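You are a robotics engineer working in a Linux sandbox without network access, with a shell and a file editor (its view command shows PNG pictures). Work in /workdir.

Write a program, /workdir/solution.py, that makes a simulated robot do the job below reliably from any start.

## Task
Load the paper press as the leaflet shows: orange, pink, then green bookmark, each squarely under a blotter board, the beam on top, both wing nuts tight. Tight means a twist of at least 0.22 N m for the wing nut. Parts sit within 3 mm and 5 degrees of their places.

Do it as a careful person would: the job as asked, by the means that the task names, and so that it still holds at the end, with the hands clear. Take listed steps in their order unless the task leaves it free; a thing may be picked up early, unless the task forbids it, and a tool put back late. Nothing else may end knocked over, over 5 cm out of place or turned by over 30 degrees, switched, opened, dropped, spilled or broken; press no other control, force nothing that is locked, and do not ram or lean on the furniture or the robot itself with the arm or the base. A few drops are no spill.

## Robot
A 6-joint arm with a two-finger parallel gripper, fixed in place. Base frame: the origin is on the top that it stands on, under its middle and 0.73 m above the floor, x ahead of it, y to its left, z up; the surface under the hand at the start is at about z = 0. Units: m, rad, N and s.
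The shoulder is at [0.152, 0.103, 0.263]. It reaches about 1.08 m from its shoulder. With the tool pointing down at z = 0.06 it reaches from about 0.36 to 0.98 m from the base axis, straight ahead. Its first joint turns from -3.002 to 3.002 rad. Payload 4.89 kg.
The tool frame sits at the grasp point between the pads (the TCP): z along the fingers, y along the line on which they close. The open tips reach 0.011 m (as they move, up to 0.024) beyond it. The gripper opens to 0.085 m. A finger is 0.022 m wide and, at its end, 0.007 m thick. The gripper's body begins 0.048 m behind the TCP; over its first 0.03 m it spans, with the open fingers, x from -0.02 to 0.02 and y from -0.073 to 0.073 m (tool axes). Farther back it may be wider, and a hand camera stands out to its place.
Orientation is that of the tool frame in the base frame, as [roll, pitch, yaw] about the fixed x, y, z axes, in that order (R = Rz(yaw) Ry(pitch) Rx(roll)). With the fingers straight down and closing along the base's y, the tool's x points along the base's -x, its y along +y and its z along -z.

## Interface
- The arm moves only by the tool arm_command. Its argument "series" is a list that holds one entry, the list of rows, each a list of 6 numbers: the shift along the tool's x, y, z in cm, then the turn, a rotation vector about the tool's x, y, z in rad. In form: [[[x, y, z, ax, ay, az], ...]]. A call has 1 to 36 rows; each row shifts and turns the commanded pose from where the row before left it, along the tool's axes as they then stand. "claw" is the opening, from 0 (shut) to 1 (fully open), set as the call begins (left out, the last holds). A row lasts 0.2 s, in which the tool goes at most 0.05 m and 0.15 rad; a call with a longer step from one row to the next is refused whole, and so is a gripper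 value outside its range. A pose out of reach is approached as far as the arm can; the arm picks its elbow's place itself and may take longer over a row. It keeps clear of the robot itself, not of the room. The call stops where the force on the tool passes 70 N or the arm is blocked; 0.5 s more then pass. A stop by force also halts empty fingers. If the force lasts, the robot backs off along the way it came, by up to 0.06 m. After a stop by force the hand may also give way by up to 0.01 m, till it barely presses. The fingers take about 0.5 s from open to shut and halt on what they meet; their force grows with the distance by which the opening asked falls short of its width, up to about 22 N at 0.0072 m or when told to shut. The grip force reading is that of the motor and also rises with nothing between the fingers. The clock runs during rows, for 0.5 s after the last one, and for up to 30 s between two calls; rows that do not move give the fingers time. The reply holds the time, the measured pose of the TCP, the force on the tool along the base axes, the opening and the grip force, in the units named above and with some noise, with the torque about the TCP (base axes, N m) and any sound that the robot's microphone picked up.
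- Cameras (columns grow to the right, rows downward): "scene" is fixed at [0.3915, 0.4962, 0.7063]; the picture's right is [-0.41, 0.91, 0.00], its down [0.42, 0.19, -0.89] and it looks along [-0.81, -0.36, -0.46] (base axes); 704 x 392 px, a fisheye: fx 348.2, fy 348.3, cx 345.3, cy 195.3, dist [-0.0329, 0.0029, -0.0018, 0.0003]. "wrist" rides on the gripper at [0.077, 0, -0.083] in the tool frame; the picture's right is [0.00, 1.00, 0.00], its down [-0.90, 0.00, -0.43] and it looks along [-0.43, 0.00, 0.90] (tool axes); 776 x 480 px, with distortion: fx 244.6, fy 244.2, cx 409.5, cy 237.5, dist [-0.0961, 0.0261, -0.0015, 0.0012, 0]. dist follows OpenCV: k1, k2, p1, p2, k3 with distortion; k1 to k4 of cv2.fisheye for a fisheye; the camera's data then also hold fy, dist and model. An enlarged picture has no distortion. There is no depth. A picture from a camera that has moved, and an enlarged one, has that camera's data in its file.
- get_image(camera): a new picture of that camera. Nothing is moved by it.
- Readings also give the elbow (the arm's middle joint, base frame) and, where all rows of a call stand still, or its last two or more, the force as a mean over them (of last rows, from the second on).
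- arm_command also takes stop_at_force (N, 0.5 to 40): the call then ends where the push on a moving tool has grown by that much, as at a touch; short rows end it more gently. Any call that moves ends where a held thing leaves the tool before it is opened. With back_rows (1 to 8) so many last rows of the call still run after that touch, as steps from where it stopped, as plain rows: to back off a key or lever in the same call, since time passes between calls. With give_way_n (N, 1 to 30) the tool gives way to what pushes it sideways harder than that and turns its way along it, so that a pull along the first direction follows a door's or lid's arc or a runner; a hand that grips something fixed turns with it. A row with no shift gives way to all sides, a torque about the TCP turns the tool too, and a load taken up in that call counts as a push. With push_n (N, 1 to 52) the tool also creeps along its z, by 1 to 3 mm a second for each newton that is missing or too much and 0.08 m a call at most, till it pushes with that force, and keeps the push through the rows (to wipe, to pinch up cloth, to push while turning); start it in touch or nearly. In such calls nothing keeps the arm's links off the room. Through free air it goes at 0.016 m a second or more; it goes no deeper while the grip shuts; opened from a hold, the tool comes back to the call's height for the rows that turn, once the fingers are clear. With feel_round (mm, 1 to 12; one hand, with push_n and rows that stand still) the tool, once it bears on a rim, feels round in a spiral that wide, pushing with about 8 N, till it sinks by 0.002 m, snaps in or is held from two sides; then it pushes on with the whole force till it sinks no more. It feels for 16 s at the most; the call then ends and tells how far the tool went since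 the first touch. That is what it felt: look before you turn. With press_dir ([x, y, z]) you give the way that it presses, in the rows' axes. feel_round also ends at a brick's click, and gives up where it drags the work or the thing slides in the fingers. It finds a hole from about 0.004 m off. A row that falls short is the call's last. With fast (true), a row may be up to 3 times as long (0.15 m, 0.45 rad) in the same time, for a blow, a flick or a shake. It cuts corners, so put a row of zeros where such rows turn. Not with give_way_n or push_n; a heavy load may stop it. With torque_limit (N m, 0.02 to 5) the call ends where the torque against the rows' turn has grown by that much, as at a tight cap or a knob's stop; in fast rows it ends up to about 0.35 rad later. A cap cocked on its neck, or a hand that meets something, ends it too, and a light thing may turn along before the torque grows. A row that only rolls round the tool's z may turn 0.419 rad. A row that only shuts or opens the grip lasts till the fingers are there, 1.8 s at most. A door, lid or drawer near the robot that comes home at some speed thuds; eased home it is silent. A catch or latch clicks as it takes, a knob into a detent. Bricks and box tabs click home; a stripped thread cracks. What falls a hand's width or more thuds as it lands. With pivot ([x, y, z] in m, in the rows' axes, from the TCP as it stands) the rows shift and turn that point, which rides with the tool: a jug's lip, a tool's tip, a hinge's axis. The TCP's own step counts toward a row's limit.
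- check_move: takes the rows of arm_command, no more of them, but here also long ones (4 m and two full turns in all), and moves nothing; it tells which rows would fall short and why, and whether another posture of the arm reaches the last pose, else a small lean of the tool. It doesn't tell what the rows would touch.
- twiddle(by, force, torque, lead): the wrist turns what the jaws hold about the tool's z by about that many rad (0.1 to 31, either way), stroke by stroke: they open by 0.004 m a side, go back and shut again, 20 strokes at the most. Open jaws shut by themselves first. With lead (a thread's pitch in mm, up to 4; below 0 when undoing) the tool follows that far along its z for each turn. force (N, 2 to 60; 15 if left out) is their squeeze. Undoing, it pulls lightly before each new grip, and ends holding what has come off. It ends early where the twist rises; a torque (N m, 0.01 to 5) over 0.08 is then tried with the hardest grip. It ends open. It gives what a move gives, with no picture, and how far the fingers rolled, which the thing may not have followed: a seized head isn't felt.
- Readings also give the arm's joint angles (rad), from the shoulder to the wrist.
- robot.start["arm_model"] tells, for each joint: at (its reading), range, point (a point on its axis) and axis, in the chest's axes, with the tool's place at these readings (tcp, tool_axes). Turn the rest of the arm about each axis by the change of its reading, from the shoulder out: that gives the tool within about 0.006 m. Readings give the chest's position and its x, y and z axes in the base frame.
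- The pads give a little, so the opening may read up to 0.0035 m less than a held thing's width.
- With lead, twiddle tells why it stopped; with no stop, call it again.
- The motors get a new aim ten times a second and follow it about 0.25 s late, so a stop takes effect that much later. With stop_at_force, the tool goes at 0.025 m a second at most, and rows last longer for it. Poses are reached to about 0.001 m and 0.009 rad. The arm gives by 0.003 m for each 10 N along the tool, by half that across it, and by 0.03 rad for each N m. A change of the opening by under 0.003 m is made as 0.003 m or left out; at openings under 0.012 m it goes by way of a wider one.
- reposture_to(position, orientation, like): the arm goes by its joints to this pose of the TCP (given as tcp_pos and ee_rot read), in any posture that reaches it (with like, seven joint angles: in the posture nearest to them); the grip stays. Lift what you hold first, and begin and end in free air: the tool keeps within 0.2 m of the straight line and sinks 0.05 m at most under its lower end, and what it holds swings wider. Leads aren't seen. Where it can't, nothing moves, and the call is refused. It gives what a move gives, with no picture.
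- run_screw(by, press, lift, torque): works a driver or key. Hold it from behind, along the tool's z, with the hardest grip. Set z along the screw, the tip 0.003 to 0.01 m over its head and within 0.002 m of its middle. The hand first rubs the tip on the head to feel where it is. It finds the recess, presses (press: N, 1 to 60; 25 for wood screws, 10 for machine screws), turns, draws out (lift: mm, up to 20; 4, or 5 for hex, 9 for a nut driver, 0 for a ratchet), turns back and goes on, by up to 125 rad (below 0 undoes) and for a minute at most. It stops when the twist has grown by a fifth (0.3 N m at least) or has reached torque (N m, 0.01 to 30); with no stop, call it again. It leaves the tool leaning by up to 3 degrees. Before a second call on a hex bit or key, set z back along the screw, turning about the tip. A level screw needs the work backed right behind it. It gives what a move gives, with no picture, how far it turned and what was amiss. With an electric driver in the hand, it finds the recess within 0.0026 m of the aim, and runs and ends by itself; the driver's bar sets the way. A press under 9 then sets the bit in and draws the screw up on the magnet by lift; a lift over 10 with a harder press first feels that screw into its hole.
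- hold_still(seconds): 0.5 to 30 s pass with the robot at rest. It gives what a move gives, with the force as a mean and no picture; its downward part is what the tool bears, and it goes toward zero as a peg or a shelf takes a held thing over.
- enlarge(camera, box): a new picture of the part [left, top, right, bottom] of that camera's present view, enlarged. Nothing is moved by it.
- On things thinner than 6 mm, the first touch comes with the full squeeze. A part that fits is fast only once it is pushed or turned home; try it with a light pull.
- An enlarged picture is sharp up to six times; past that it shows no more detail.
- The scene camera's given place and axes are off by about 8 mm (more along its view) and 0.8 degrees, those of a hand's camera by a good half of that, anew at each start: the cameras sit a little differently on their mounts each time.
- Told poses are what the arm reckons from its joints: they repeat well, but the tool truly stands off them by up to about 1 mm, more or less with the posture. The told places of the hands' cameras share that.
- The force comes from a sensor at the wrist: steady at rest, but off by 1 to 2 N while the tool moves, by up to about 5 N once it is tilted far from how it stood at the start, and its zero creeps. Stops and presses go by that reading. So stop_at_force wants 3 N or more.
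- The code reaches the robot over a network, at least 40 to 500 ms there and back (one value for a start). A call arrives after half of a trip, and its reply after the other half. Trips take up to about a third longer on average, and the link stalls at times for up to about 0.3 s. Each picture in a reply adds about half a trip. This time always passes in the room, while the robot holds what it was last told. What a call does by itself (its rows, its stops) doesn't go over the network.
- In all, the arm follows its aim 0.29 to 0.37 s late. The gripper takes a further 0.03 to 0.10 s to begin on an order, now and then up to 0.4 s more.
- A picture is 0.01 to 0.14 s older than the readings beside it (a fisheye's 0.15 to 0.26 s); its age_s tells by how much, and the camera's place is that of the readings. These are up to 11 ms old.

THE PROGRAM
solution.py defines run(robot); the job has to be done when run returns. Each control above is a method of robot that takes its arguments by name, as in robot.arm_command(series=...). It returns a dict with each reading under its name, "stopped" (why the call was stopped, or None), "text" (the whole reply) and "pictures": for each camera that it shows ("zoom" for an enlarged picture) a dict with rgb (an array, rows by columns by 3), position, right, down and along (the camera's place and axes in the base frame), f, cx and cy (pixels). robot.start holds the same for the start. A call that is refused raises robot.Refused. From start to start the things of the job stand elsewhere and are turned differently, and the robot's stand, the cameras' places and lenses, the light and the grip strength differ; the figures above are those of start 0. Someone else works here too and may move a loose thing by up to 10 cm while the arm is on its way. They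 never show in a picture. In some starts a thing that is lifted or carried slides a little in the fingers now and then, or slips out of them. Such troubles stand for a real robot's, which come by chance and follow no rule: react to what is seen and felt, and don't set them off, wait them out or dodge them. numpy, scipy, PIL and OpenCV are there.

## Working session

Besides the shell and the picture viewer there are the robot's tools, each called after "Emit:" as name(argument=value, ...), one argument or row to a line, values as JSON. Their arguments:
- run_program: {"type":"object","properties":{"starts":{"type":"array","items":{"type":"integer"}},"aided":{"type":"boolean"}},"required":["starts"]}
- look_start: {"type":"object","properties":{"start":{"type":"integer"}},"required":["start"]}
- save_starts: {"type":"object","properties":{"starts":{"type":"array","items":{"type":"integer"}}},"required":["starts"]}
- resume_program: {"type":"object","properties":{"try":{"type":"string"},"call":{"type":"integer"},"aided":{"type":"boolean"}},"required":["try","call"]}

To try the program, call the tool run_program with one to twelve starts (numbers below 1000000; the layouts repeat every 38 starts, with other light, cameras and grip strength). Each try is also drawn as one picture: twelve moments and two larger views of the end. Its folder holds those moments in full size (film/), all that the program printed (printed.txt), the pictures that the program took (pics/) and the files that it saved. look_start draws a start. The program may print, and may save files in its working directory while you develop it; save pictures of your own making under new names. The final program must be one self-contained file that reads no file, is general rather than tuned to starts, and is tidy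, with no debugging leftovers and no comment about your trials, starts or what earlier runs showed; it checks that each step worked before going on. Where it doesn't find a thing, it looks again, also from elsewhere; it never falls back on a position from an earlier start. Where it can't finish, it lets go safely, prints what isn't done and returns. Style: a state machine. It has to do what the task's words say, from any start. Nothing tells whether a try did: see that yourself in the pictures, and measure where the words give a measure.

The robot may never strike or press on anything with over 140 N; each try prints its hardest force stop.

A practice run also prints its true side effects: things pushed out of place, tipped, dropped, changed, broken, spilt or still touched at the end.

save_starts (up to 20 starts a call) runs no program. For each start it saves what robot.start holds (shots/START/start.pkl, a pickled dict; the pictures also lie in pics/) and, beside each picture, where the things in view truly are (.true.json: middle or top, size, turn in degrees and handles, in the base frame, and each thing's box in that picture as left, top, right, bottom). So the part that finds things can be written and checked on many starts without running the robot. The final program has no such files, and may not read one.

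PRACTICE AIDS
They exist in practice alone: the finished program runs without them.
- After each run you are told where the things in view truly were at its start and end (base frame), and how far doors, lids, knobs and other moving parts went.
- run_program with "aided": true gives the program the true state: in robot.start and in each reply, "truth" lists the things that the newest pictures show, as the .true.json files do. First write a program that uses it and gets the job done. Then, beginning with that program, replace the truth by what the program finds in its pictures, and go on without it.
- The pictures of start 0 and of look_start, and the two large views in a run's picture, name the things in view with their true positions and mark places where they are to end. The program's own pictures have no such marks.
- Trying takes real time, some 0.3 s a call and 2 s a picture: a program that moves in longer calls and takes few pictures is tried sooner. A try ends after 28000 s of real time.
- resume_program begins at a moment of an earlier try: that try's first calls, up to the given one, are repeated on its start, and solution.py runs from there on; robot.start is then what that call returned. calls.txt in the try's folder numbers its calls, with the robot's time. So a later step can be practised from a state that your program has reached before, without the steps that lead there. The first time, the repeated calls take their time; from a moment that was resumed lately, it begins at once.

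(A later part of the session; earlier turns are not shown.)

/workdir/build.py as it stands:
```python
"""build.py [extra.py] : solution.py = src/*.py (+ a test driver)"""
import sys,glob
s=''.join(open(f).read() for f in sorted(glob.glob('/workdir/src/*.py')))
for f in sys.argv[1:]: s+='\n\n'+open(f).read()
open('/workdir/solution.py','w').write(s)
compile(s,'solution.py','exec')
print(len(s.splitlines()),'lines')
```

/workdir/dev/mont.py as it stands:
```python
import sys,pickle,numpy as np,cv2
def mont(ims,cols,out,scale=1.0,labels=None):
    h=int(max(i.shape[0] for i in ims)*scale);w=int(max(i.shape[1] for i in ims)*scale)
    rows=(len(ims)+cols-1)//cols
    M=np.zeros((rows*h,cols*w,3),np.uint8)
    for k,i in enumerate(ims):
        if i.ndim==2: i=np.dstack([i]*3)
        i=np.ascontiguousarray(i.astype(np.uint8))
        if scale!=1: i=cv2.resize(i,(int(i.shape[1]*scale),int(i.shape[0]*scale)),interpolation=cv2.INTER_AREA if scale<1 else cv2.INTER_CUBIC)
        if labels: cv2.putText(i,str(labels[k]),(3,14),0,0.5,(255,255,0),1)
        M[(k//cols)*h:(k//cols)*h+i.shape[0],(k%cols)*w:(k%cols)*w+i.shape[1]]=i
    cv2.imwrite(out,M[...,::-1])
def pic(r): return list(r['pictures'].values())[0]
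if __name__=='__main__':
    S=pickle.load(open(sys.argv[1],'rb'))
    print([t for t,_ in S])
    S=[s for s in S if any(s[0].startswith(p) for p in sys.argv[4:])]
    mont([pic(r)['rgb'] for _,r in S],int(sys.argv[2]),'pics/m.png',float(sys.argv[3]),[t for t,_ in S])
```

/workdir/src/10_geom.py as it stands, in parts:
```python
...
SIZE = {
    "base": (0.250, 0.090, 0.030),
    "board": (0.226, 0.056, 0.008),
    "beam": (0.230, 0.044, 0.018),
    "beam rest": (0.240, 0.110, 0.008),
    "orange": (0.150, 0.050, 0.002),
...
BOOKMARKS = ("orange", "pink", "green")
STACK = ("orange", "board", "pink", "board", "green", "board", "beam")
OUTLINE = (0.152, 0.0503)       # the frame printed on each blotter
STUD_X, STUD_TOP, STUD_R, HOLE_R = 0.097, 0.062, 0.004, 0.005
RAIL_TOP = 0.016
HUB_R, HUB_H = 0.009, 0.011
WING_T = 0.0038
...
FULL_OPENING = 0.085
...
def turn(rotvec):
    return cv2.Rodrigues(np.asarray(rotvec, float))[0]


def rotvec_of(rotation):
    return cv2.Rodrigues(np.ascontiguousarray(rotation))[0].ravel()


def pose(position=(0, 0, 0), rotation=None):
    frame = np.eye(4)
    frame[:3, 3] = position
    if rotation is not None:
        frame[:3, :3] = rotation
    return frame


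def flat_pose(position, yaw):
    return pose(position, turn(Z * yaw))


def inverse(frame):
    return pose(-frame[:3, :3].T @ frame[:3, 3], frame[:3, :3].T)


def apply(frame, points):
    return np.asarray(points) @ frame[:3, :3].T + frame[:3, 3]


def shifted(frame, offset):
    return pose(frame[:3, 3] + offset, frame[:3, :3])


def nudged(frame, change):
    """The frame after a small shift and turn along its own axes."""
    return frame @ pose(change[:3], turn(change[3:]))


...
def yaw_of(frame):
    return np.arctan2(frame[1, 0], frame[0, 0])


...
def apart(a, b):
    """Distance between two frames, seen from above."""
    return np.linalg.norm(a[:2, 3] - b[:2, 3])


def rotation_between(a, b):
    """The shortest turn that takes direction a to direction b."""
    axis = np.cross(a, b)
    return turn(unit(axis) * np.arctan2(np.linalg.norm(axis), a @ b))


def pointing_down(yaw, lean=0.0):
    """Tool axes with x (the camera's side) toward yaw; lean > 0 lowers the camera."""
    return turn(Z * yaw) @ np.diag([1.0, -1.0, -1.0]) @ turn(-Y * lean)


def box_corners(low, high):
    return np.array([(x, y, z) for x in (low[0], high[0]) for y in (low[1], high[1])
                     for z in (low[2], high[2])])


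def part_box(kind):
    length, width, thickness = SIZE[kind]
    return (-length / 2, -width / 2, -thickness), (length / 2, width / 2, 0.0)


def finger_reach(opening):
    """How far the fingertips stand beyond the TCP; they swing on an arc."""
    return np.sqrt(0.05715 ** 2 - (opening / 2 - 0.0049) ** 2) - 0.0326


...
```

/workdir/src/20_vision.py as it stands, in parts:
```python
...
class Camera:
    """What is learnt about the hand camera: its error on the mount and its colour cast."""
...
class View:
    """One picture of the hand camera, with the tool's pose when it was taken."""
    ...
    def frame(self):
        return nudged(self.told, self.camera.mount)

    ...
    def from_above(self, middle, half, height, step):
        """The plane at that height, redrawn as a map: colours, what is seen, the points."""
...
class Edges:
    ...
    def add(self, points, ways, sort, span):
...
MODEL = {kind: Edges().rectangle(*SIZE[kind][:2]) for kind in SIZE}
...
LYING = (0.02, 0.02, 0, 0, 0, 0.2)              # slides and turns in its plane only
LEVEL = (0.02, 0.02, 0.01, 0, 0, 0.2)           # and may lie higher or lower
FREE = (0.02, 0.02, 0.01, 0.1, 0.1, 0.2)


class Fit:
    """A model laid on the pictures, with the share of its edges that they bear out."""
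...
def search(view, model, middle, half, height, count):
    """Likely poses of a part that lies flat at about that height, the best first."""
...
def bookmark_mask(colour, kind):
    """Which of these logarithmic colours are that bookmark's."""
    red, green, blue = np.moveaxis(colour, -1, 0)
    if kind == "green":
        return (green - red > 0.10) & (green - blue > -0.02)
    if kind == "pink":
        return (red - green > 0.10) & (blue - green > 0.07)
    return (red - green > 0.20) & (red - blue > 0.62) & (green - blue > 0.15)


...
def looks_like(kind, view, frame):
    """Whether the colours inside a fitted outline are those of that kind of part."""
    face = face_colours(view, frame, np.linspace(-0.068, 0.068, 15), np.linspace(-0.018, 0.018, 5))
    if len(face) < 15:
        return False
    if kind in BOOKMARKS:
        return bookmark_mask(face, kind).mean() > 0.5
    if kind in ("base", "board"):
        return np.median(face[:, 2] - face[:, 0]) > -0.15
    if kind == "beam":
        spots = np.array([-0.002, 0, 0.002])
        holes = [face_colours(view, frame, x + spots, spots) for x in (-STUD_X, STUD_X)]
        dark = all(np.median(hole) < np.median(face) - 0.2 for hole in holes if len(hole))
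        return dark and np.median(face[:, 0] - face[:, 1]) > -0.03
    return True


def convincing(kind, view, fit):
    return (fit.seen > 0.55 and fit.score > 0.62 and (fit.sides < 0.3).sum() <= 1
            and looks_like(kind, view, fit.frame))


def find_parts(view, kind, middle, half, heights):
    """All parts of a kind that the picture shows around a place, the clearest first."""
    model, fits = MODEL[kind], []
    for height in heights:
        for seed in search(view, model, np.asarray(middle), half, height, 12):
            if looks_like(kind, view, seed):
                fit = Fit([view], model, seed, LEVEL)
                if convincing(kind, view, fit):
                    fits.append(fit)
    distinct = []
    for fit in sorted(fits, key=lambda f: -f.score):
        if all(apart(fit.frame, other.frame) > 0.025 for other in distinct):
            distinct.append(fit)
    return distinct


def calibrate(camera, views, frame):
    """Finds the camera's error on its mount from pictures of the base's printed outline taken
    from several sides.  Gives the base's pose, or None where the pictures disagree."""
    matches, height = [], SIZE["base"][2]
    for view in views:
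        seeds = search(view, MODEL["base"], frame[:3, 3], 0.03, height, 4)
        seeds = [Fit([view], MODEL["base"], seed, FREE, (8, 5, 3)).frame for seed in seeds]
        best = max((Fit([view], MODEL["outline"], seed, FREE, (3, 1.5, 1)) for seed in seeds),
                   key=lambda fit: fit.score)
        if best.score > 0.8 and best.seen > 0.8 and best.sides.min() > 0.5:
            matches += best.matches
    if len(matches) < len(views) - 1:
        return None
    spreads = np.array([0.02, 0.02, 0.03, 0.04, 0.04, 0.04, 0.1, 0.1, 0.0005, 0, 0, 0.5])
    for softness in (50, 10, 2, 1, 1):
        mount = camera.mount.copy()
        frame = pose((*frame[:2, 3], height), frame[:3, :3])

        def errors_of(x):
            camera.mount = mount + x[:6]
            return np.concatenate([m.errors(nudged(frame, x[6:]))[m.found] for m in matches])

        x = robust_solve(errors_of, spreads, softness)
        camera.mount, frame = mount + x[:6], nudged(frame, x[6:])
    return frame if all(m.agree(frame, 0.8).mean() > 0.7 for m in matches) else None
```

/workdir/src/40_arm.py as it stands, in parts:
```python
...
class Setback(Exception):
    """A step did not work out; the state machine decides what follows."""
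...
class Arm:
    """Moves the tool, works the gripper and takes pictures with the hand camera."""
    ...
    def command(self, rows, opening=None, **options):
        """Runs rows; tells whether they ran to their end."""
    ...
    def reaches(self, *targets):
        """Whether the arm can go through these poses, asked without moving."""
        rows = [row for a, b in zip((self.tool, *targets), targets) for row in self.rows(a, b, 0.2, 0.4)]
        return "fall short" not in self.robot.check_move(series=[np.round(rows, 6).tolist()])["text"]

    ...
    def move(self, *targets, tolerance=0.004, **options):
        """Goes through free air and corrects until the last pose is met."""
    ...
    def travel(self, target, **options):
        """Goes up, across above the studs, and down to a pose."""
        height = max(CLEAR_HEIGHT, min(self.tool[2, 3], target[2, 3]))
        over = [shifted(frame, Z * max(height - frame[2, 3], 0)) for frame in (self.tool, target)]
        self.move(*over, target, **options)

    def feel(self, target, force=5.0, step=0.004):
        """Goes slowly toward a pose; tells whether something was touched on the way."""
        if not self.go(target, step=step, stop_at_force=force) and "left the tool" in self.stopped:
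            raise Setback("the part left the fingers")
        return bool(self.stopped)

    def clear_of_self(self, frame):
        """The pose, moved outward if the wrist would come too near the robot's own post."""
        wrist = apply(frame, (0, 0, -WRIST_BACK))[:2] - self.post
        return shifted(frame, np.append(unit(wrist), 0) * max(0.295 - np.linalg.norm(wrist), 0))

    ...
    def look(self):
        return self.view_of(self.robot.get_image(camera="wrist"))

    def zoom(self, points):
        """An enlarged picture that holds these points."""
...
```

View /workdir/pics/m.png

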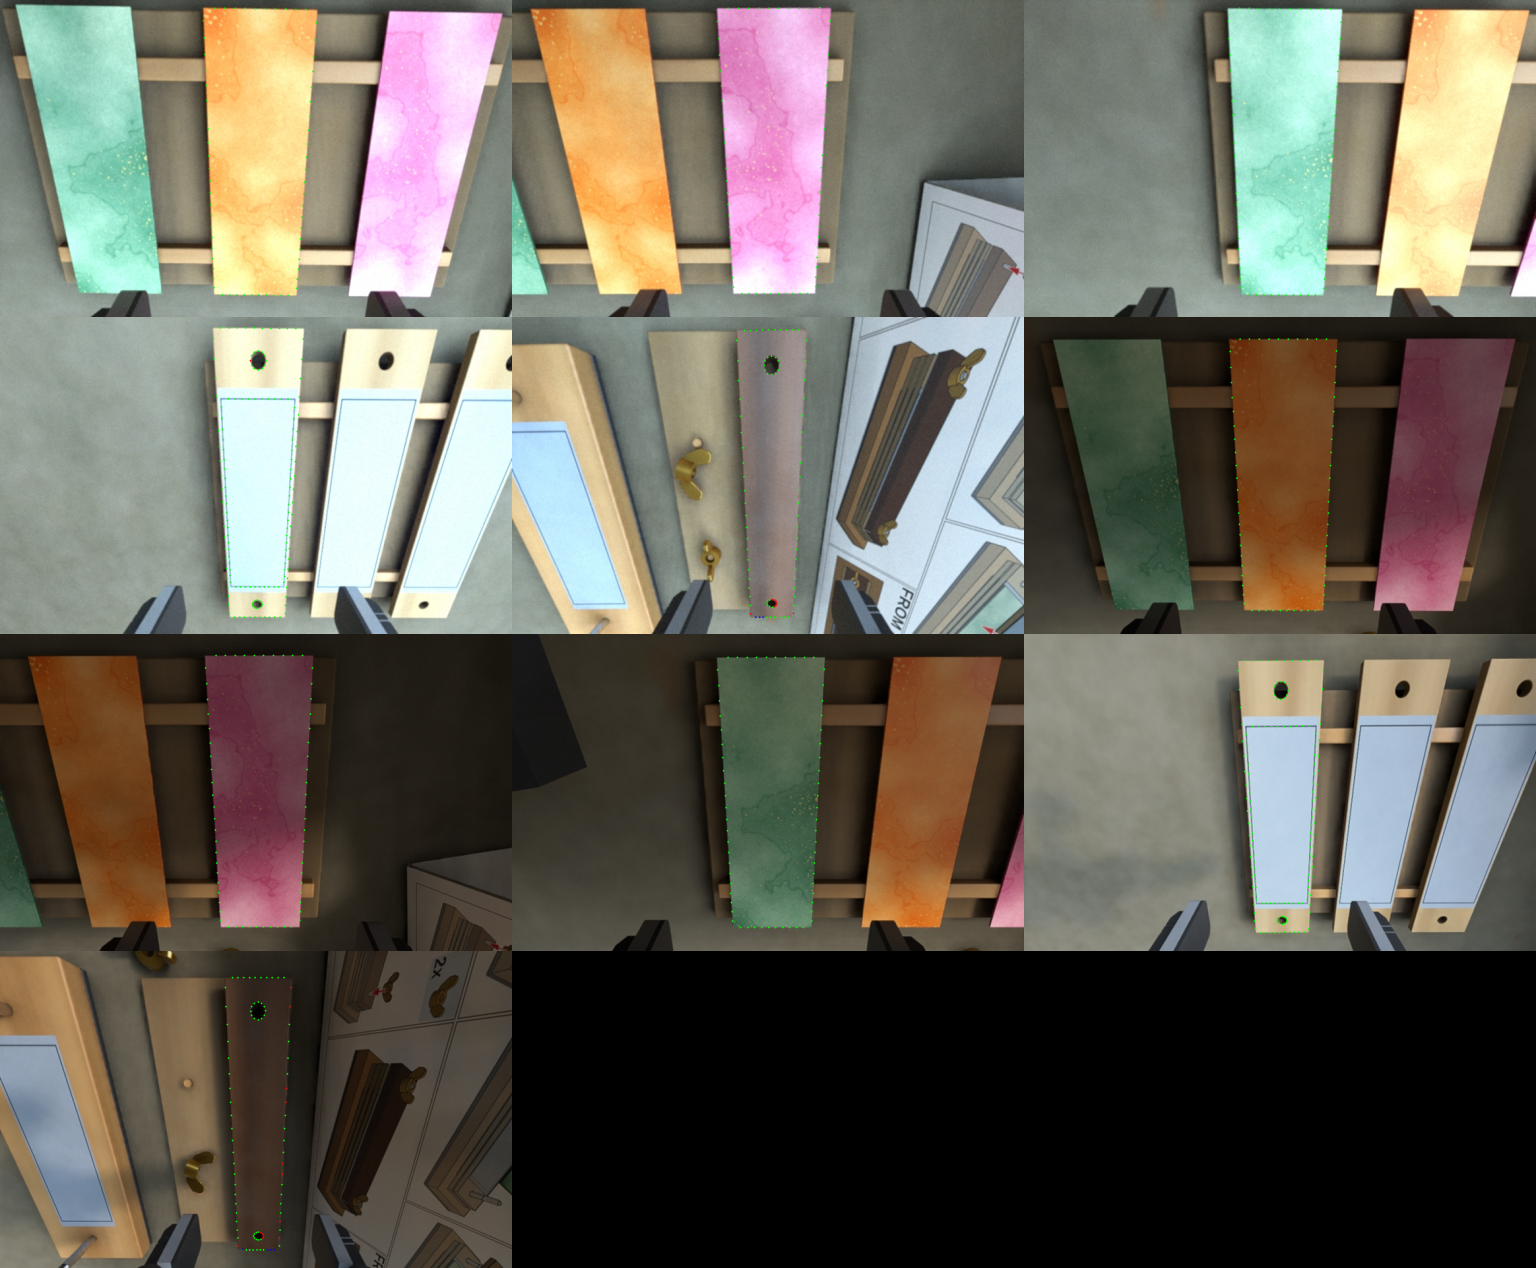

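```bash
cd /workdir && python - <<'E'
p='/workdir/src/20_vision.py'
s=open(p).read()
s=s.replace('''        return (green - red > 0.10) & (green - blue > -0.02)
    if kind == "pink":
        return (red - green > 0.10) & (blue - green > 0.07)
    return (red - green > 0.20) & (red - blue > 0.62) & (green - blue > 0.15)''','''        return (green - red > 0.08) & (green - blue > 0.025)
    if kind == "pink":
        return (red - green > 0.06) & (blue - green > 0.04)
    return (red - green > -0.02) & (red - blue > 0.35) & (green - blue > 0.15)''')
s=s.replace('return bookmark_mask(face, kind).mean() > 0.5','return bookmark_mask(face, kind).mean() > 0.4')
a=s.index('def convincing('); b=s.index('def calibrate(')
s=s[:a]+'''def convincing(kind, view, fit):
    least = 0.75 if kind in BOOKMARKS else 0.6
    return (fit.seen > 0.5 and fit.score > least and (fit.sides < 0.3).sum() <= (kind not in BOOKMARKS)
            and looks_like(kind, view, fit.frame))


def fit_part(view, kind, seed):
    """A flat part fitted from a seed: level where that suits the picture, else aslant."""
    level = Fit([view], MODEL[kind], seed, LEVEL)
    if level.score > 0.88 or kind in FIXTURES:
        return level
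    aslant = Fit([view], MODEL[kind], level.frame, FREE, (8, 5, 5, 3, 1.5, 1))
    return aslant if aslant.score > level.score + 0.1 else level


def find_parts(view, kind, middle, half, heights):
    """All parts of a kind that the picture shows around a place, the clearest first."""
    fits = [fit_part(view, kind, seed) for height in heights
            for seed in search(view, MODEL[kind], np.asarray(middle), half, height, 12)
            if looks_like(kind, view, seed)]
    distinct = []
    for fit in sorted(fits, key=lambda fit: -fit.score):
        if (convincing(kind, view, fit) and -0.006 < fit.frame[2, 3] < 0.11
                and all(apart(fit.frame, other) > 0.025 for other in distinct)):
            distinct.append(same_way_round(fit.frame))
    return distinct


def colour_cast(view, middle):
    """The camera's colour cast, taken from the grey top around a place."""
    rgb, seen, _ = view.from_above(middle, (0.3, 0.4), 0, 0.004)
    colour = np.log(rgb[seen] + 8)
    return np.median(colour - colour.mean(1, keepdims=True), 0)


'''+s[b:]
s=s.replace('''        return np.median(face[:, 2] - face[:, 0]) > -0.15''','''        return np.median(face[:, 2] - face[:, 0]) > -0.15''')
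open(p,'w').write(s)
p='/workdir/src/10_geom.py'
s=open(p).read()
s=s.replace('''STACK = (''','''FIXTURES = ("base", "press", "beam rest")
STACK = (''')
s=s.replace('''def rotation_between(''','''def same_way_round(frame):
    """Flat parts look alike end for end; this is the frame whose x runs to the left."""
    return frame if frame[1, 0] >= 0 else frame @ flat_pose((0, 0, 0), np.pi)


def rotation_between(''')
s=s.replace('''def finger_reach(''','''def around(frame, kind, margin):
    """The corners of a box that holds a flat part with a margin."""
    low, high = part_box(kind)
    return apply(frame, box_corners(np.subtract(low, (margin, margin, 0)), np.add(high, (margin, margin, 0))))


def stack_height(layers):
    return sum(SIZE[kind][2] for kind in STACK[:layers])


def finger_reach(''')
open(p,'w').write(s)
E
cat > src/60_job.py <<'E'


# ---------------------------------------------------------------- the job

WORK_MIDDLE = np.array([0.24, -0.53, 0.0])
LOOKOUTS = ((0, 0), (0, 0.25), (0, -0.28), (-0.25, -0.05), (-0.2, -0.3))       # about that middle
TIP_DEPTH = {"board": 0.007, "beam": 0.013, **dict.fromkeys(BOOKMARKS, 0.0045)}


class Job:
    def __init__(self, robot):
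        self.arm = Arm(robot)
        self.press = None           # the base's top face
        self.layers = 0             # how many parts of STACK lie in the press
        self.overviews = []
        self.part = None            # where the next part lies
        self.held = None            # a held part's pose in the tool frame

    # ---- looking

    @property
    def kind(self):
        return STACK[self.layers]

    def seat(self, layers, lift=0.0):
        """Where the top face of so many layers belongs."""
        return self.press @ pose((0, 0, stack_height(layers) + lift))

    def overview(self, index):
        """A picture from one of the lookouts, taken once until forgotten."""
        while len(self.overviews) <= index:
            middle = WORK_MIDDLE + (*LOOKOUTS[len(self.overviews)], 0)
            self.arm.travel(self.arm.clear_of_self(pose(middle + (0.09, 0, 0.33), pointing_down(np.pi, -0.4))),
                            opening=FULL_OPENING)
            self.overviews.append((self.arm.zoom(middle + box_corners((-0.24, -0.26, 0), (0.24, 0.26, 0))), middle))
        return self.overviews[index]

    def sightings(self, kind, heights):
        """Places of a kind of part, from one lookout after another."""
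        for index in range(len(LOOKOUTS)):
            view, middle = self.overview(index)
            yield from find_parts(view, kind, middle, (0.24, 0.3), heights)

    def hover(self, frame, **options):
        """Puts the camera over a flat part."""
        level = flat_pose(frame[:3, 3], yaw_of(frame))
        target = level @ pose((-0.012, 0, max(0.115, 0.14 - frame[2, 3])), pointing_down(0))
        self.arm.travel(self.arm.clear_of_self(target), **options)

    def press_points(self):
        studs = box_corners((-0.105, -0.01, STUD_TOP), (0.105, 0.01, STUD_TOP))
        return np.vstack([around(self.press, "base", 0.006), apply(self.press, studs)])

    def follow_press(self, view, least=0.0):
        """Takes the press's pose from a picture, where it differs by more than least."""
        fit = Fit([view], MODEL["press"], self.press, LYING, (3, 1.5, 1))
        if fit.score < 0.45 or (fit.sides > 0.4).sum() < 3:
            return False
        if np.abs(apply(fit.frame, STUDS) - apply(self.press, STUDS)).max() > least:
            self.press = fit.frame
        return True

    def check_press(self, beside=False):
        """Measures the press anew, from beside it while a held part would hide it."""
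        for _ in range(3):
            place = (-0.02, 0.11, 0.14) if beside else (-0.012, 0, 0.125)
            self.arm.travel(self.press @ pose(place, pointing_down(0)), step=0.035)
            view = self.arm.zoom(self.press_points())
            if self.follow_press(view, 0.0012 if beside else 0):
                return view
            wide = self.arm.look()
            fits = [Fit([wide], MODEL["press"], same_way_round(seed), LYING)
                    for seed in search(wide, MODEL["press"], self.press[:3, 3], 0.14, self.press[2, 3], 8)]
            self.press = max(fits, key=lambda fit: fit.score * fit.seen ** 0.5).frame
        raise Setback("the press is not to be seen")

    def inspect(self, kind, guess):
        """The pose of a loose part at or near a guess, from close above it; None if it is not there."""
        for _ in range(4):
            self.hover(guess, opening=SIZE[kind][1] + 0.016)
            view = self.arm.zoom(around(guess, kind, 0.014))
            fit = fit_part(view, kind, guess)
            if convincing(kind, view, fit) and apart(fit.frame, guess) < 0.012:
                return fit.frame
            heights = {round(guess[2, 3], 3), SIZE[kind][2]}
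            found = [frame for frame in find_parts(self.arm.look(), kind, guess[:3, 3], 0.16, heights)
                     if self.is_loose(kind, frame)]
            if not found:
                return None
            guess = min(found, key=lambda frame: apart(frame, guess))
        return None

    def is_loose(self, kind, frame):
        """False for the press itself and for the boards that are already in it."""
        return kind != "board" or apart(frame, self.press) > 0.02 or (
            frame[2, 3] > self.seat(self.layers)[2, 3] + 0.005)

    def measure_held(self):
        """Finds how the held flat part sits in the fingers."""
        guess = self.arm.tool @ self.held
        view = self.arm.zoom(around(guess, self.kind, 0.008))
        changes = [(slide, 0, 0, 0, pitch, 0) for pitch in (0, -0.08, 0.08, -0.2, 0.2) for slide in (0, -0.008, 0.008)]
        best = None
        for change in changes:
            fit = Fit([view], MODEL[self.kind], nudged(guess, np.array(change)), HELD, (5, 3, 3, 1.5, 1))
            if best is None or fit.score > best.score:
                best = fit
            if best.score > 0.85 and best.sides.min() > 0.4:
                break
        if best.score < 0.55 or not looks_like(self.kind, view, best.frame):
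            raise Setback(f"the {self.kind} is not seen in the fingers")
        before, self.held = self.held, inverse(self.arm.tool) @ best.frame
        return np.abs(apply(before, STUDS * (1, 1, 0)) - apply(self.held, STUDS * (1, 1, 0))).max()

    # ---- states

    def find_press(self):
        arm = self.arm
        arm.move(shifted(arm.tool, Z * max(0.38 - arm.tool[2, 3], 0)))
        arm.move(pose(WORK_MIDDLE + (0.1, 0, 0.38), pointing_down(np.pi, -0.4)), opening=FULL_OPENING)
        arm.camera.cast = colour_cast(arm.look(), WORK_MIDDLE)
        self.overviews = []
        for self.press in self.sightings("base", [SIZE["base"][2]]):
            views = []
            for *place, heading, lean in ((0, -0.08, 0.14, 0, 0), (0, 0.1, 0.14, 0, 0), (-0.03, 0, 0.14, np.pi / 2, 0),
                                          (0.02, 0, 0.2, 0, -0.4), (0, 0, 0.14, -np.pi / 2, 0), (-0.01, 0, 0.12, 0, 0)):
                arm.travel(self.press @ pose(place, pointing_down(heading, lean)))
                views.append(arm.zoom(self.press_points()))
            self.press = calibrate(arm.camera, views, self.press)
            if self.press is not None and self.follow_press(views[-1]):
                return self.find_part
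        raise Setback("the press was not found")

    def find_part(self):
        kind = self.kind
        thickness = SIZE[kind][2]
        for guess in self.sightings(kind, [thickness + 0.012]):
            if self.is_loose(kind, guess):
                self.part = self.inspect(kind, guess)
                if self.part is not None:
                    return self.take_part
        raise Setback(f"the {kind} was not found")

    def grips_for(self, kind):
        """Tool poses on a flat part, the best first; the later ones serve close to the robot."""
        height = finger_reach(SIZE[kind][1]) - TIP_DEPTH[kind]
        for lean in (0, -0.07, -0.14):
            for along in (0, -0.025, -0.066) if kind in BOOKMARKS else (0, -0.015):
                yield self.part @ pose((along, 0, height), pointing_down(0, lean))

    def take_part(self):
        arm, kind = self.arm, self.kind
        width = SIZE[kind][1]
        grip = next((g for g in self.grips_for(kind) if arm.reaches(shifted(g, 0.1 * Z), g, shifted(g, -0.003 * Z))), None)
        if grip is None:
            raise Setback(f"the {kind} is out of reach")
        arm.travel(shifted(grip, 0.1 * Z), opening=width + 0.010)
        arm.move(shifted(grip, (TIP_DEPTH[kind] + 0.008) * Z), step=0.03, tolerance=0.0012)
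        if arm.feel(grip):
            raise Setback(f"the fingers came down on something at the {kind}")
        arm.grip(width - 0.004 if kind in BOOKMARKS else 0)
        if abs(arm.opening - width + 0.0015) > 0.003 or arm.squeeze < 3:
            raise Setback(f"the fingers did not get the {kind}")
        self.held = inverse(arm.tool) @ self.part
        arm.move(shifted(arm.tool, 0.02 * Z), step=0.007)
        return self.lay_part

    def align(self, lift, step):
        """Brings the held part that far over its seat, and again if it sits otherwise in the fingers."""
        for _ in range(3):
            self.arm.move(self.seat(self.layers + 1, lift) @ inverse(self.held), step=step, tolerance=0.0006)
            if self.measure_held() < 0.0007:
                return

    def lay_part(self):
        arm, kind = self.arm, self.kind
        self.check_press(beside=True)
        self.measure_held()
        over_studs = STUD_TOP - stack_height(self.layers)
        arm.travel(self.seat(self.layers + 1, over_studs + 0.02) @ inverse(self.held), step=0.03)
        if kind in BOOKMARKS:
            self.align(0.010, 0.015)
        else:
            self.align(over_studs + 0.004, 0.01)
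            caught = arm.feel(self.seat(self.layers + 1, over_studs - 0.006) @ inverse(self.held), 3.5, 0.002)
            if caught or self.measure_held() > 0.002:
                raise Setback(f"the {kind} caught on a stud")
        seated = self.seat(self.layers + 1) @ inverse(self.held)
        arm.feel(shifted(seated, -0.002 * Z), 4)
        if arm.tool[2, 3] - seated[2, 3] > (0.005 if kind in BOOKMARKS else 0.003):
            raise Setback(f"the {kind} did not go down")
        arm.command([[0, 0, -0.05, 0, 0, 0]])
        arm.grip(SIZE[kind][1] + 0.014)
        self.held = None
        return self.check_layer

    def check_layer(self):
        view = self.check_press()
        fit = fit_part(view, self.kind, self.seat(self.layers + 1))
        error = inverse(self.seat(self.layers + 1)) @ fit.frame
        print(self.kind, np.round(error[:3, 3] * 1e3, 1), np.round(np.degrees(yaw_of(error)), 2), fit.score)
        self.layers += 1
        return self.find_part if self.layers < len(STACK) else None


def run(robot):
    job = Job(robot)
    state = job.find_press
    while state:
        state = state()
E
python - <<'E'
p='/workdir/src/10_geom.py'
s=open(p).read()
s=s.replace('RAIL_TOP = 0.016\n','STUDS = np.array([(STUD_X, 0, STUD_TOP), (-STUD_X, 0, STUD_TOP)])\nRAIL_TOP = 0.016\n')
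open(p,'w').write(s)
p='/workdir/src/20_vision.py'
s=open(p).read()
s=s.replace('FREE = (0.02, 0.02, 0.01, 0.1, 0.1, 0.2)\n','FREE = (0.02, 0.02, 0.01, 0.1, 0.1, 0.2)\nHELD = (0.02, 0.005, 0.01, 0.005, 0.1, 0.05)    # the pads leave it little room to roll\n')
open(p,'w').write(s)
E
cat > dev/trace.py <<'E'
# ---- dev tracing (not part of the final program)
import pickle as _pk, time as _t, traceback as _tb
_LOG=open('log.txt','w'); _SHOTS=[]
np.set_printoptions(precision=2,suppress=True,linewidth=200)
def _log(*a): print(*a,file=_LOG,flush=True)
def _fr(f): return '(%.1f %.1f %.1f|%.1f %.1f %.1f)'%(*(f[:3,3]*1e3),*np.degrees(rotvec_of(f[:3,:3] if f[2,2]>-.2 else f[:3,:3]@np.diag([1.,-1,-1]))))
def _sh(v):
    if isinstance(v,np.ndarray) and v.shape==(4,4): return _fr(v)
    if isinstance(v,(float,np.floating)): return '%.4f'%v
    if isinstance(v,(list,tuple)): return '['+' '.join(_sh(x) for x in v[:6])+']'
    if isinstance(v,Fit): return 'Fit%s s%.2f seen%.2f %s'%(_fr(v.frame),v.score,v.seen,v.sides)
    if callable(v): return getattr(v,'__name__','fn')
    return str(v)[:60] if isinstance(v,(str,int,bool,np.ndarray,np.bool_,type(None))) else type(v).__name__
_note=Arm.note; _N=[0,0.]
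def _note2(s,r):
    _note(s,r); _N[1]=r['time_s']
    extra=[l for l in r['text'].split('\n') if l.split(':')[0] not in ('time_s','tcp_pos','ee_rot','ft_force','wrist_torque','gripper_width','grip_force','joint angles','elbow','chest position','chest axes',"joints allow a turn about the tool's z of")]
    _log('      #%d t%.1f %s w%.1f g%.1f F%s Tz%.3f q6 %.2f %s'%(_N[0],r['time_s'],_fr(s.tool),s.opening*1e3,s.squeeze,s.force,s.torque[2],s.roll,' / '.join(extra)))
Arm.note=_note2
_vo=Arm.view_of
def _vo2(s,r):
    v=_vo(s,r); p=r['pictures'].get('zoom') or r['pictures']['wrist']; v.index=len(_SHOTS)
    _SHOTS.append(dict(pic={**p,'rgb':cv2.imencode('.png',np.asarray(p['rgb']))[1]},tool=s.tool.copy(),w=s.opening,mount=s.camera.mount.copy(),cast=s.camera.cast.copy(),truth=r.get('truth'),call=_N[0]))
    _log('      #%d picture %d'%(_N[0],v.index)); return v
Arm.view_of=_vo2
def _wrap(owner,name):
    f=getattr(owner,name) if not isinstance(owner,dict) else owner[name]
    def g(*a,**k):
        if not isinstance(owner,dict) and name not in _QUIET: _log('>',name,*[_sh(x) for x in a[1:]])
        t0=_t.process_time()
        try: r=f(*a,**k)
        except Setback as e: _log('  !',name,'SETBACK',e); raise
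        x=''
        if name=='measure_held': x=_fr(a[0].held)
        if name=='follow_press': x=_fr(a[0].press)
        _log('  <',name,_sh(r),x,'(%.1fs)'%(_t.process_time()-t0)); return r
    g.__name__=name
    if isinstance(owner,dict): owner[name]=g
    else: setattr(owner,name,g)
_QUIET=('measure_held','follow_press')
for _n,_f in list(vars(Job).items()):
    if callable(_f) and not _n.startswith('_') and _n not in ('seat','press_points','sightings','is_loose','grips_for','hover','overview','obstacles','stud','over_stud'): _wrap(Job,_n)
for _n in ('find_parts','calibrate','find_nut','fit_nut','brass_spots'): _wrap(globals(),_n)
class _Count:
    def __init__(s,r): s._r=r; s.start=r.start; s.Refused=r.Refused
    def __getattr__(s,n):
        def f(**k): _N[0]+=1; return getattr(s._r,n)(**k)
        return f
_run=run
def run(robot):
    try: _run(_Count(robot))
    except Exception: _log(_tb.format_exc()); print(_tb.format_exc()[-700:])
    finally: _pk.dump(_SHOTS,open('shots.pkl','wb'))
E
python build.py dev/trace.py
```

```text
1038 lines
```

Emit:
run_program(
  starts=[0,11],
  aided=true,
)

```text
start 0: the program ran to its end; ended at 49 s after 27 calls; force stops 0; side effects: none; picture: runs/013_start0/film.png
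truly, at the start (base frame, m): press base middle [0.251, -0.547, 0.046], turned -87.0 degrees; orange bookmark middle [0.302, -0.271, 0.017], turned -78.0 degrees; blotter board middle [0.208, -0.827, 0.02], turned -88.0 degrees; pink bookmark middle [0.383, -0.254, 0.017], turned -78.0 degrees; blotter board middle [0.289, -0.825, 0.02], turned -88.0 degrees; green bookmark middle [0.222, -0.288, 0.017], turned -78.0 degrees; blotter board middle [0.371, -0.822, 0.02], turned -88.0 degrees; press beam middle [0.416, -0.512, 0.017], turned -85.0 degrees; wing nut middle [0.352, -0.668, 0.009], turned -85.0 degrees; wing nut middle [0.09, -0.628, 0.009], turned -162.0 degrees; press leaflet middle [0.57, -0.558, 0.133], turned -91.0 degrees; bookmark rest middle [0.302, -0.271, 0.008], turned -78.0 degrees; beam rest middle [0.386, -0.514, 0.008], turned -85.0 degrees
truly, at the end (base frame, m): press base middle [0.251, -0.547, 0.046], turned -87.0 degrees; orange bookmark middle [0.302, -0.271, 0.017], turned -78.0 degrees; blotter board middle [0.208, -0.827, 0.02], turned -88.0 degrees; pink bookmark middle [0.383, -0.254, 0.017], turned -78.0 degrees; blotter board middle [0.289, -0.825, 0.02], turned -88.0 degrees; green bookmark middle [0.222, -0.288, 0.017], turned -78.0 degrees; blotter board middle [0.371, -0.822, 0.02], turned -88.0 degrees; press beam middle [0.416, -0.512, 0.017], turned -85.0 degrees; wing nut middle [0.352, -0.668, 0.009], turned -85.0 degrees; blotter rest middle [0.289, -0.825, 0.008], turned -88.0 degrees; press leaflet middle [0.57, -0.558, 0.133], turned -91.0 degrees; beam rest middle [0.386, -0.514, 0.008], turned -85.0 degrees
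 (most recent call last):
  File "solution.py", line 1036, in run
    try: _run(_Count(robot))
         ~~~~^^^^^^^^^^^^^^^
  File "solution.py", line 983, in run
    state = state()
  File "solution.py", line 1016, in g
    try: r=f(*a,**k)
           ~^^^^^^^^
  File "solution.py", line 900, in find_press
    arm.travel(self.press @ pose(place, pointing_down(heading, lean)))
    ~~~~~~~~~~^^^^^^^^^^^^^^^^^^^^^^^^^^^^^^^^^^^^^^^^^^^^^^^^^^^^^^^^
  File "solution.py", line 742, in travel
    self.move(*over, target, **options)
    ~~~~~~~~~^^^^^^^^^^^^^^^^^^^^^^^^^^
  File "solution.py", line 736, in move
    raise Setback("a pose was not reached")
<run_path>.Setback: a pose was not reached

start 11: the program ran to its end; ended at 98 s after 47 calls; force stops 0; side effects: none; picture: runs/013_start11/film.png
truly, at the start (base frame, m): press base middle [0.256, -0.44, 0.046], turned -89.0 degrees; orange bookmark middle [0.294, -0.173, 0.017], turned -95.0 degrees; blotter board middle [0.219, -0.728, 0.02], turned -86.0 degrees; pink bookmark middle [0.376, -0.181, 0.017], turned -95.0 degrees; blotter board middle [0.301, -0.722, 0.02], turned -86.0 degrees; green bookmark middle [0.212, -0.166, 0.017], turned -95.0 degrees; blotter board middle [0.383, -0.716, 0.02], turned -86.0 degrees; press beam middle [0.419, -0.428, 0.017], turned -87.0 degrees; wing nut middle [0.135, -0.447, 0.009], turned 53.0 degrees; wing nut middle [0.07, -0.492, 0.009], turned -33.0 degrees; beam rest middle [0.389, -0.429, 0.008], turned -87.0 degrees; bookmark rest middle [0.294, -0.173, 0.008], turned -95.0 degrees
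truly, at the end (base frame, m): press base middle [0.256, -0.44, 0.046], turned -89.0 degrees; orange bookmark middle [0.294, -0.173, 0.017], turned -95.0 degrees; blotter board middle [0.219, -0.728, 0.02], turned -86.0 degrees; pink bookmark middle [0.376, -0.181, 0.017], turned -95.0 degrees; blotter board middle [0.301, -0.722, 0.02], turned -86.0 degrees; green bookmark middle [0.212, -0.166, 0.017], turned -95.0 degrees; blotter board middle [0.383, -0.716, 0.02], turned -86.0 degrees; press beam middle [0.419, -0.428, 0.017], turned -87.0 degrees; wing nut middle [0.135, -0.447, 0.009], turned 53.0 degrees; wing nut middle [0.07, -0.492, 0.009], turned -33.0 degrees; blotter rest middle [0.301, -0.722, 0.008], turned -86.0 degrees
lution.py", line 814, in sightings
    view, middle = self.overview(index)
                   ~~~~~~~~~~~~~^^^^^^^
  File "solution.py", line 806, in overview
    self.arm.travel(self.arm.clear_of_self(pose(middle + (0.09, 0, 0.33), pointing_down(np.pi, -0.4))),
    ~~~~~~~~~~~~~~~^^^^^^^^^^^^^^^^^^^^^^^^^^^^^^^^^^^^^^^^^^^^^^^^^^^^^^^^^^^^^^^^^^^^^^^^^^^^^^^^^^^^
                    opening=FULL_OPENING)
                    ^^^^^^^^^^^^^^^^^^^^^
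  File "solution.py", line 742, in travel
    self.move(*over, target, **options)
    ~~~~~~~~~^^^^^^^^^^^^^^^^^^^^^^^^^^
  File "solution.py", line 736, in move
    raise Setback("a pose was not reached")
<run_path>.Setback: a pose was not reached
```

```bash
cd /workdir && grep -v picture runs/013_start0/log.txt | head -24 | cut -c1-330; echo; grep -v picture runs/013_start11/log.txt | sed -n 14,50p | cut -c1-300
```

```text
      #0 t0.0 (552.5 -258.0 276.5|-0.0 -0.1 180.0) w85.2 g0.0 F[0. 0. 0.] Tz0.000 q6 -0.73 
> find_press
      #1 t1.6 (552.2 -257.6 380.3|-0.0 -0.1 180.0) w85.2 g0.0 F[ 0.  -0.1 -0.7] Tz0.010 q6 -0.73 
      #2 t4.1 (340.2 -530.5 379.6|35.6 -0.4 176.4) w85.2 g0.1 F[ 0.3  0.1 -0.2] Tz0.060 q6 -1.13 
      #4 t6.1 (330.0 -530.7 330.1|36.0 0.7 176.1) w85.2 g0.1 F[ 0.1 -0.2  0.4] Tz0.070 q6 -1.15 mean force: [0.17, -0.41, 0.03]
  < find_parts [(247.4 -546.0 20.1|0.0 0.0 92.7) (368.0 -822.6 8.3|0.0 0.0 92.0) (203.2 -828.5 9.2|0.0 0.0 92.3) (245.3 -496.5 21.3|0.0 0.0 92.7)]  (1.4s)
      #6 t11.9 (327.5 -541.6 160.2|0.1 -0.2 93.0) w85.2 g0.1 F[-0.5  0.  -0.2] Tz0.020 q6 0.18 mean force: [-0.25, -0.28, -0.45]
      #8 t14.5 (147.8 -549.8 160.1|0.1 0.1 92.6) w85.2 g0.0 F[ 0.4 -0.1 -0.3] Tz0.020 q6 -0.13 mean force: [-0.56, 0.13, -0.28]
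      #10 t18.5 (249.2 -576.2 160.2|0.1 -0.3 -177.1) w85.2 g0.1 F[-0.5  0.3 -0.4] Tz0.020 q6 -1.52 mean force: [-0.45, -0.02, -0.4]
      #12 t23.1 (246.4 -526.1 219.7|18.6 -17.7 91.4) w85.2 g0.1 F[-0.6 -1.1 -0.7] Tz-0.080 q6 0.04 mean force: [-0.51, -1.0, -0.5]
      #14 t27.7 (247.7 -546.4 160.3|0.4 0.0 2.7) w85.2 g0.0 F[-0.4 -0.4 -0.4] Tz-0.010 q6 1.62 mean force: [-0.44, -0.37, -0.3]
      #16 t31.7 (247.6 -555.2 139.3|0.2 -0.0 92.3) w85.2 g0.2 F[ 0.1 -0.2 -0.1] Tz0.010 q6 0.06 
  < calibrate None  (2.3s)
      #18 t37.1 (448.9 -819.6 149.7|-0.2 0.2 92.2) w85.2 g0.1 F[-0.2  0.  -0.3] Tz0.000 q6 0.26 
      #20 t39.7 (267.7 -825.6 148.0|0.2 -0.2 92.3) w85.2 g0.1 F[-0.3 -0.4 -0.5] Tz-0.010 q6 0.05 
      #22 t43.7 (369.3 -853.1 148.8|0.4 -0.1 -178.0) w85.2 g0.0 F[-0.5 -0.2 -0.3] Tz0.000 q6 -1.41 
      #24 t46.1 (367.9 -834.4 168.9|9.7 -2.1 151.6) w85.2 g0.1 F[-0.2 -0.2 -0.4] Tz0.020 q6 -0.85 out of reach, approached as far as the arm can: row 7 (row 7: joint 3 at its end (1 is at the shoulder); short by 0.005 m and 0.105 rad)
      #25 t47.1 (367.6 -831.2 171.0|10.4 -2.2 148.4) w85.2 g0.1 F[-0.5 -0.3 -0.4] Tz0.010 q6 -0.79 out of reach, approached as far as the arm can: row 1 (row 1: joint 3 at its end (1 is at the shoulder); short by 0.002 m and 0.052 rad)
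      #26 t48.0 (366.9 -827.8 171.7|11.2 -2.5 145.4) w85.2 g0.1 F[-0.3  0.  -0.6] Tz0.010 q6 -0.73 out of reach, approached as far as the arm can: row 1 (row 1: joint 3 at its end (1 is at the shoulder); short by 0.003 m and 0.052 rad)
      #27 t49.0 (365.2 -825.0 173.8|11.5 -2.9 142.4) w85.2 g0.1 F[ 0.  -0.3 -0.5] Tz0.020 q6 -0.68 out of reach, approached as far as the arm can: row 1 (row 1: joint 3 at its end (1 is at the shoulder); short by 0.003 m and 0.052 rad)
  ! find_press SETBACK a pose was not reached
Traceback (most recent call last):
  File "solution.py", line 1036, in run
    try: _run(_Count(robot))

      #18 t37.0 (338.6 -483.7 170.2|-0.0 0.3 90.6) w85.3 g0.0 F[0.1 0.6 0.6] Tz-0.010 q6 0.27 mean force: [0.63, 0.38, 0.44]
      #20 t39.8 (158.3 -485.4 170.1|-0.1 0.3 90.6) w85.3 g0.0 F[0.6 0.5 0.3] Tz-0.010 q6 -0.08 mean force: [-0.17, 0.36, 0.28]
      #22 t44.0 (258.8 -514.0 170.5|-0.2 0.5 -179.5) w85.3 g0.1 F[-0.4  0.3  0.6] Tz0.000 q6 -1.46 mean force: [-0.2, 0.36, 0.36]
      #24 t48.8 (257.2 -465.5 230.0|18.0 -18.0 89.4) w85.3 g0.0 F[0.  0.1 0.1] Tz-0.010 q6 0.09 mean force: [0.13, 0.59, 0.37]
      #26 t53.6 (259.0 -485.1 170.0|-0.1 -0.1 0.7) w85.3 g0.1 F[0.1 0.5 1. ] Tz0.000 q6 1.69 mean force: [0.04, 0.58, 0.54]
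      #28 t57.8 (259.0 -494.2 149.5|0.0 0.3 90.4) w85.3 g0.1 F[-0.2  0.5  0.2] Tz-0.010 q6 0.12 mean force: [-0.24, 0.69, 0.1]
  < calibrate None  (2.2s)
      #30 t62.6 (337.3 -385.2 170.5|0.2 -0.3 90.3) w85.3 g0.1 F[-0.3  0.2 -0.2] Tz0.000 q6 0.33 mean force: [0.2, 0.63, -0.27]
      #32 t65.2 (157.5 -387.8 170.3|-0.3 -0.1 90.8) w85.3 g0.2 F[ 0.5  0.7 -0.3] Tz-0.010 q6 -0.11 mean force: [-0.55, 0.65, -0.04]
      #34 t69.4 (258.1 -415.9 170.1|-0.2 0.1 -179.6) w85.3 g0.1 F[-0.2  0.7  0.5] Tz0.010 q6 -1.43 mean force: [0.09, 0.48, 0.28]
      #36 t74.2 (256.6 -366.5 231.3|18.3 -17.7 89.5) w85.3 g0.1 F[0.1 0.4 0.2] Tz0.000 q6 0.11 mean force: [0.05, 0.46, 0.44]
      #38 t79.0 (257.8 -385.7 170.2|-0.2 -0.1 0.4) w85.3 g0.0 F[-0.7  0.9  0.4] Tz0.020 q6 1.72 mean force: [-0.5, 0.76, 0.14]
      #40 t83.2 (258.2 -396.4 151.4|0.2 -0.3 90.5) w85.3 g0.0 F[-0.1  0.6 -0.5] Tz0.000 q6 0.15 mean force: [-0.04, 0.49, -0.4]
  < calibrate None  (1.5s)
      #42 t89.3 (330.3 -279.4 329.3|-36.2 -0.5 -176.3) w85.3 g0.1 F[-0.6  0.8 -1.1] Tz0.050 q6 -0.91 mean force: [-0.55, 1.17, -0.49]
  < find_parts []  (1.3s)
      #44 t94.7 (328.4 -790.9 327.2|-35.4 0.1 -176.4) w85.3 g0.1 F[-0.1  0.4 -0.2] Tz0.040 q6 -1.28 out of reach, approached as far as the arm can: row 13 (row 13: joint 3 at its end (1 is at the shoulder); short by 0.019 m and 0.0 rad)
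      #45 t95.7 (328.0 -792.1 327.4|35.2 0.3 176.5) w85.3 g0.1 F[-1.1  1.2  0.1] Tz0.100 q6 -1.28 out of reach, approached as far as the arm can: row 1 (row 1: joint 3 at its end (1 is at the shoulder); short by 0.018 m and 0.0 rad)
      #46 t96.7 (328.6 -792.8 327.6|35.1 0.6 176.5) w85.3 g0.1 F[-0.8  0.6 -0.5] Tz0.030 q6 -1.28 out of reach, approached as far as the arm can: row 1 (row 1: joint 3 at its end (1 is at the shoulder); short by 0.017 m and 0.017 rad)
      #47 t97.8 (327.7 -794.2 327.6|-35.1 -0.7 -176.5) w85.3 g0.1 F[-0.1  1.2 -0.5] Tz0.070 q6 -1.28 out of reach, approached as far as the arm can: row 1 (row 1: joint 3 at its end (1 is at the shoulder); short by 0.016 m and 0.017 rad)
  ! find_press SETBACK a pose was not reached
Traceback (most recent call last):
  File "solution.py", line 1036, in run
    try: _run(_Count(robot))
         ~~~~^^^^^^^^^^^^^^^
  File "solution.py", line 983, in run
    state = state()
  File "solution.py", line 1016, in g
    try: r=f(*a,**k)
           ~^^^^^^^^
  File "solution.py", line 896, in find_press
    for self.press in self.sightings("base", [SIZE["base"][2]]):
                      ~~~~~~~~~~~~~~^^^^^^^^^^^^^^^^^^^^^^^^^^^
  File "solution.py", line 814, in sightings
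    view, middle = self.overview(index)
                   ~~~~~~~~~~~~~^^^^^^^
  File "solution.py", line 806, in overview
```

```bash
cd /workdir && cat >> dev/lib.py <<'E'
def shots(run):
    """views of a traced run"""
    S=pickle.load(open(glob.glob(f'/workdir/runs/{run}')[0]+'/shots.pkl','rb')); out=[]
    for s in S:
        cam=Camera(); cam.mount,cam.cast=s['mount'],s['cast']
        v=View({**s['pic'],'rgb':cv2.imdecode(s['pic']['rgb'],1)},cam,s['tool'],s['w']); v.truth=s['truth']; v.call=s['call']; v.w=s['w']; out.append(v)
    return out
def F6(x,y,z,a,b,c): return pose(np.array([x,y,z])/1e3,turn(np.radians([a,b,c])))
E
cat > dev/show.py <<'E'
exec(open('/workdir/dev/lib.py').read())
V=shots(sys.argv[1]); I=[int(i) for i in sys.argv[4:]]
mont([V[i].rgb for i in I],int(sys.argv[2]),'/workdir/pics/m.png',float(sys.argv[3]),I)
E
python - <<'E'
exec(open('dev/lib.py').read())
for r,fr in (('013_start0',F6(247.4,-546,30,0,0,92.7)),('013_start11',F6(258,-438,30,0,0,91))):
    V=shots(r)
    for view in V[3:9]:
        seeds = search(view, MODEL["base"], fr[:3, 3], 0.03, .03, 4)
        seeds = [Fit([view], MODEL["base"], seed, FREE, (8, 5, 3)).frame for seed in seeds]
        fits=[Fit([view], MODEL["outline"], seed, FREE, (3, 1.5, 1)) for seed in seeds]
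        print([(round(f.score,2),round(f.seen,2)) for f in fits],max(fits,key=lambda f:f.score).sides)
E
head -16 runs/013_start11/log.txt | grep -v picture | cut -c1-250
```

```text
[(np.float64(0.98), np.float64(1.0)), (np.float64(0.98), np.float64(1.0)), (np.float64(0.58), np.float64(1.0)), (np.float64(0.98), np.float64(1.0))] [1.  1.  1.  0.9]
[(np.float64(0.98), np.float64(0.92)), (np.float64(0.98), np.float64(0.92)), (np.float64(0.66), np.float64(1.0)), (np.float64(0.68), np.float64(0.88))] [1.  1.  1.  0.8]
[(np.float64(1.0), np.float64(1.0)), (np.float64(1.0), np.float64(1.0)), (np.float64(0.25), np.float64(1.0)), (np.float64(0.56), np.float64(1.0))] [1. 1. 1. 1.]
[(np.float64(1.0), np.float64(0.94)), (np.float64(1.0), np.float64(0.94)), (np.float64(1.0), np.float64(0.94)), (np.float64(0.47), np.float64(0.91))] [1. 1. 1. 1.]
[(np.float64(1.0), np.float64(1.0)), (np.float64(1.0), np.float64(1.0)), (np.float64(0.62), np.float64(1.0)), (np.float64(0.64), np.float64(1.0))] [1. 1. 1. 1.]
[(np.float64(1.0), np.float64(1.0)), (np.float64(1.0), np.float64(1.0)), (np.float64(0.89), np.float64(1.0)), (np.float64(0.09), np.float64(1.0))] [1. 1. 1. 1.]
[(np.float64(1.0), np.float64(0.98)), (np.float64(0.65), np.float64(0.94)), (np.float64(0.57), np.float64(0.91)), (np.float64(1.0), np.float64(0.98))] [1. 1. 1. 1.]
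[(np.float64(1.0), np.float64(0.92)), (np.float64(1.0), np.float64(0.92)), (np.float64(0.7), np.float64(0.89)), (np.float64(0.62), np.float64(1.0))] [1. 1. 1. 1.]
[(np.float64(1.0), np.float64(1.0)), (np.float64(0.25), np.float64(1.0)), (np.float64(0.66), np.float64(1.0)), (np.float64(1.0), np.float64(1.0))] [1. 1. 1. 1.]
[(np.float64(1.0), np.float64(0.91)), (np.float64(1.0), np.float64(0.91)), (np.float64(0.21), np.float64(0.91)), (np.float64(0.56), np.float64(1.0))] [1. 1. 1. 1.]
[(np.float64(1.0), np.float64(1.0)), (np.float64(0.62), np.float64(1.0)), (np.float64(0.22), np.float64(1.0)), (np.float64(0.61), np.float64(1.0))] [1. 1. 1. 1.]
[(np.float64(1.0), np.float64(1.0)), (np.float64(0.66), np.float64(1.0)), (np.float64(0.22), np.float64(1.0)), (np.float64(0.64), np.float64(1.0))] [1. 1. 1. 1.]
      #0 t0.0 (172.0 -420.8 341.2|-0.0 -0.1 180.0) w85.3 g0.1 F[0. 0. 0.] Tz0.000 q6 -1.62 
> find_press
      #1 t1.2 (172.2 -420.9 380.5|-0.0 -0.1 180.0) w85.3 g0.1 F[ 0.3  0.1 -0.1] Tz-0.010 q6 -1.62 
      #2 t3.2 (340.8 -529.6 379.8|35.8 0.2 176.1) w85.3 g0.0 F[-0.7  1.3  0.2] Tz0.070 q6 -1.13 
      #4 t5.5 (328.8 -529.9 330.1|-35.8 0.2 -176.0) w85.3 g0.1 F[-0.4  0.8 -0.3] Tz0.050 q6 -1.16 mean force: [-0.43, 0.66, -0.58]
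  < find_parts [(257.8 -435.1 29.0|0.0 0.0 90.6) (258.4 -484.7 30.1|0.0 0.0 90.6) (257.5 -386.0 30.5|0.0 0.0 90.5)]  (1.2s)
      #6 t11.5 (338.4 -434.5 169.2|-0.1 -0.1 90.7) w85.3 g0.1 F[0.3 0.3 0. ] Tz0.010 q6 0.29 mean force: [0.25, 0.16, 0.0]
      #8 t14.3 (157.6 -435.2 168.9|-0.1 0.1 90.2) w85.3 g0.1 F[ 0.1  0.3 -0.2] Tz-0.020 q6 -0.09 mean force: [-0.21, 0.6, 0.06]
      #10 t18.5 (258.8 -464.8 168.6|-0.2 0.1 -179.1) w85.3 g0.1 F[-0.1  0.2  0.1] Tz-0.010 q6 -1.45 mean force: [0.18, 0.32, 0.07]
      #12 t23.3 (257.0 -414.8 228.9|18.3 -18.0 89.1) w85.3 g0.0 F[0.  0.4 0.4] Tz-0.010 q6 0.11 mean force: [0.09, 0.65, 0.58]
```

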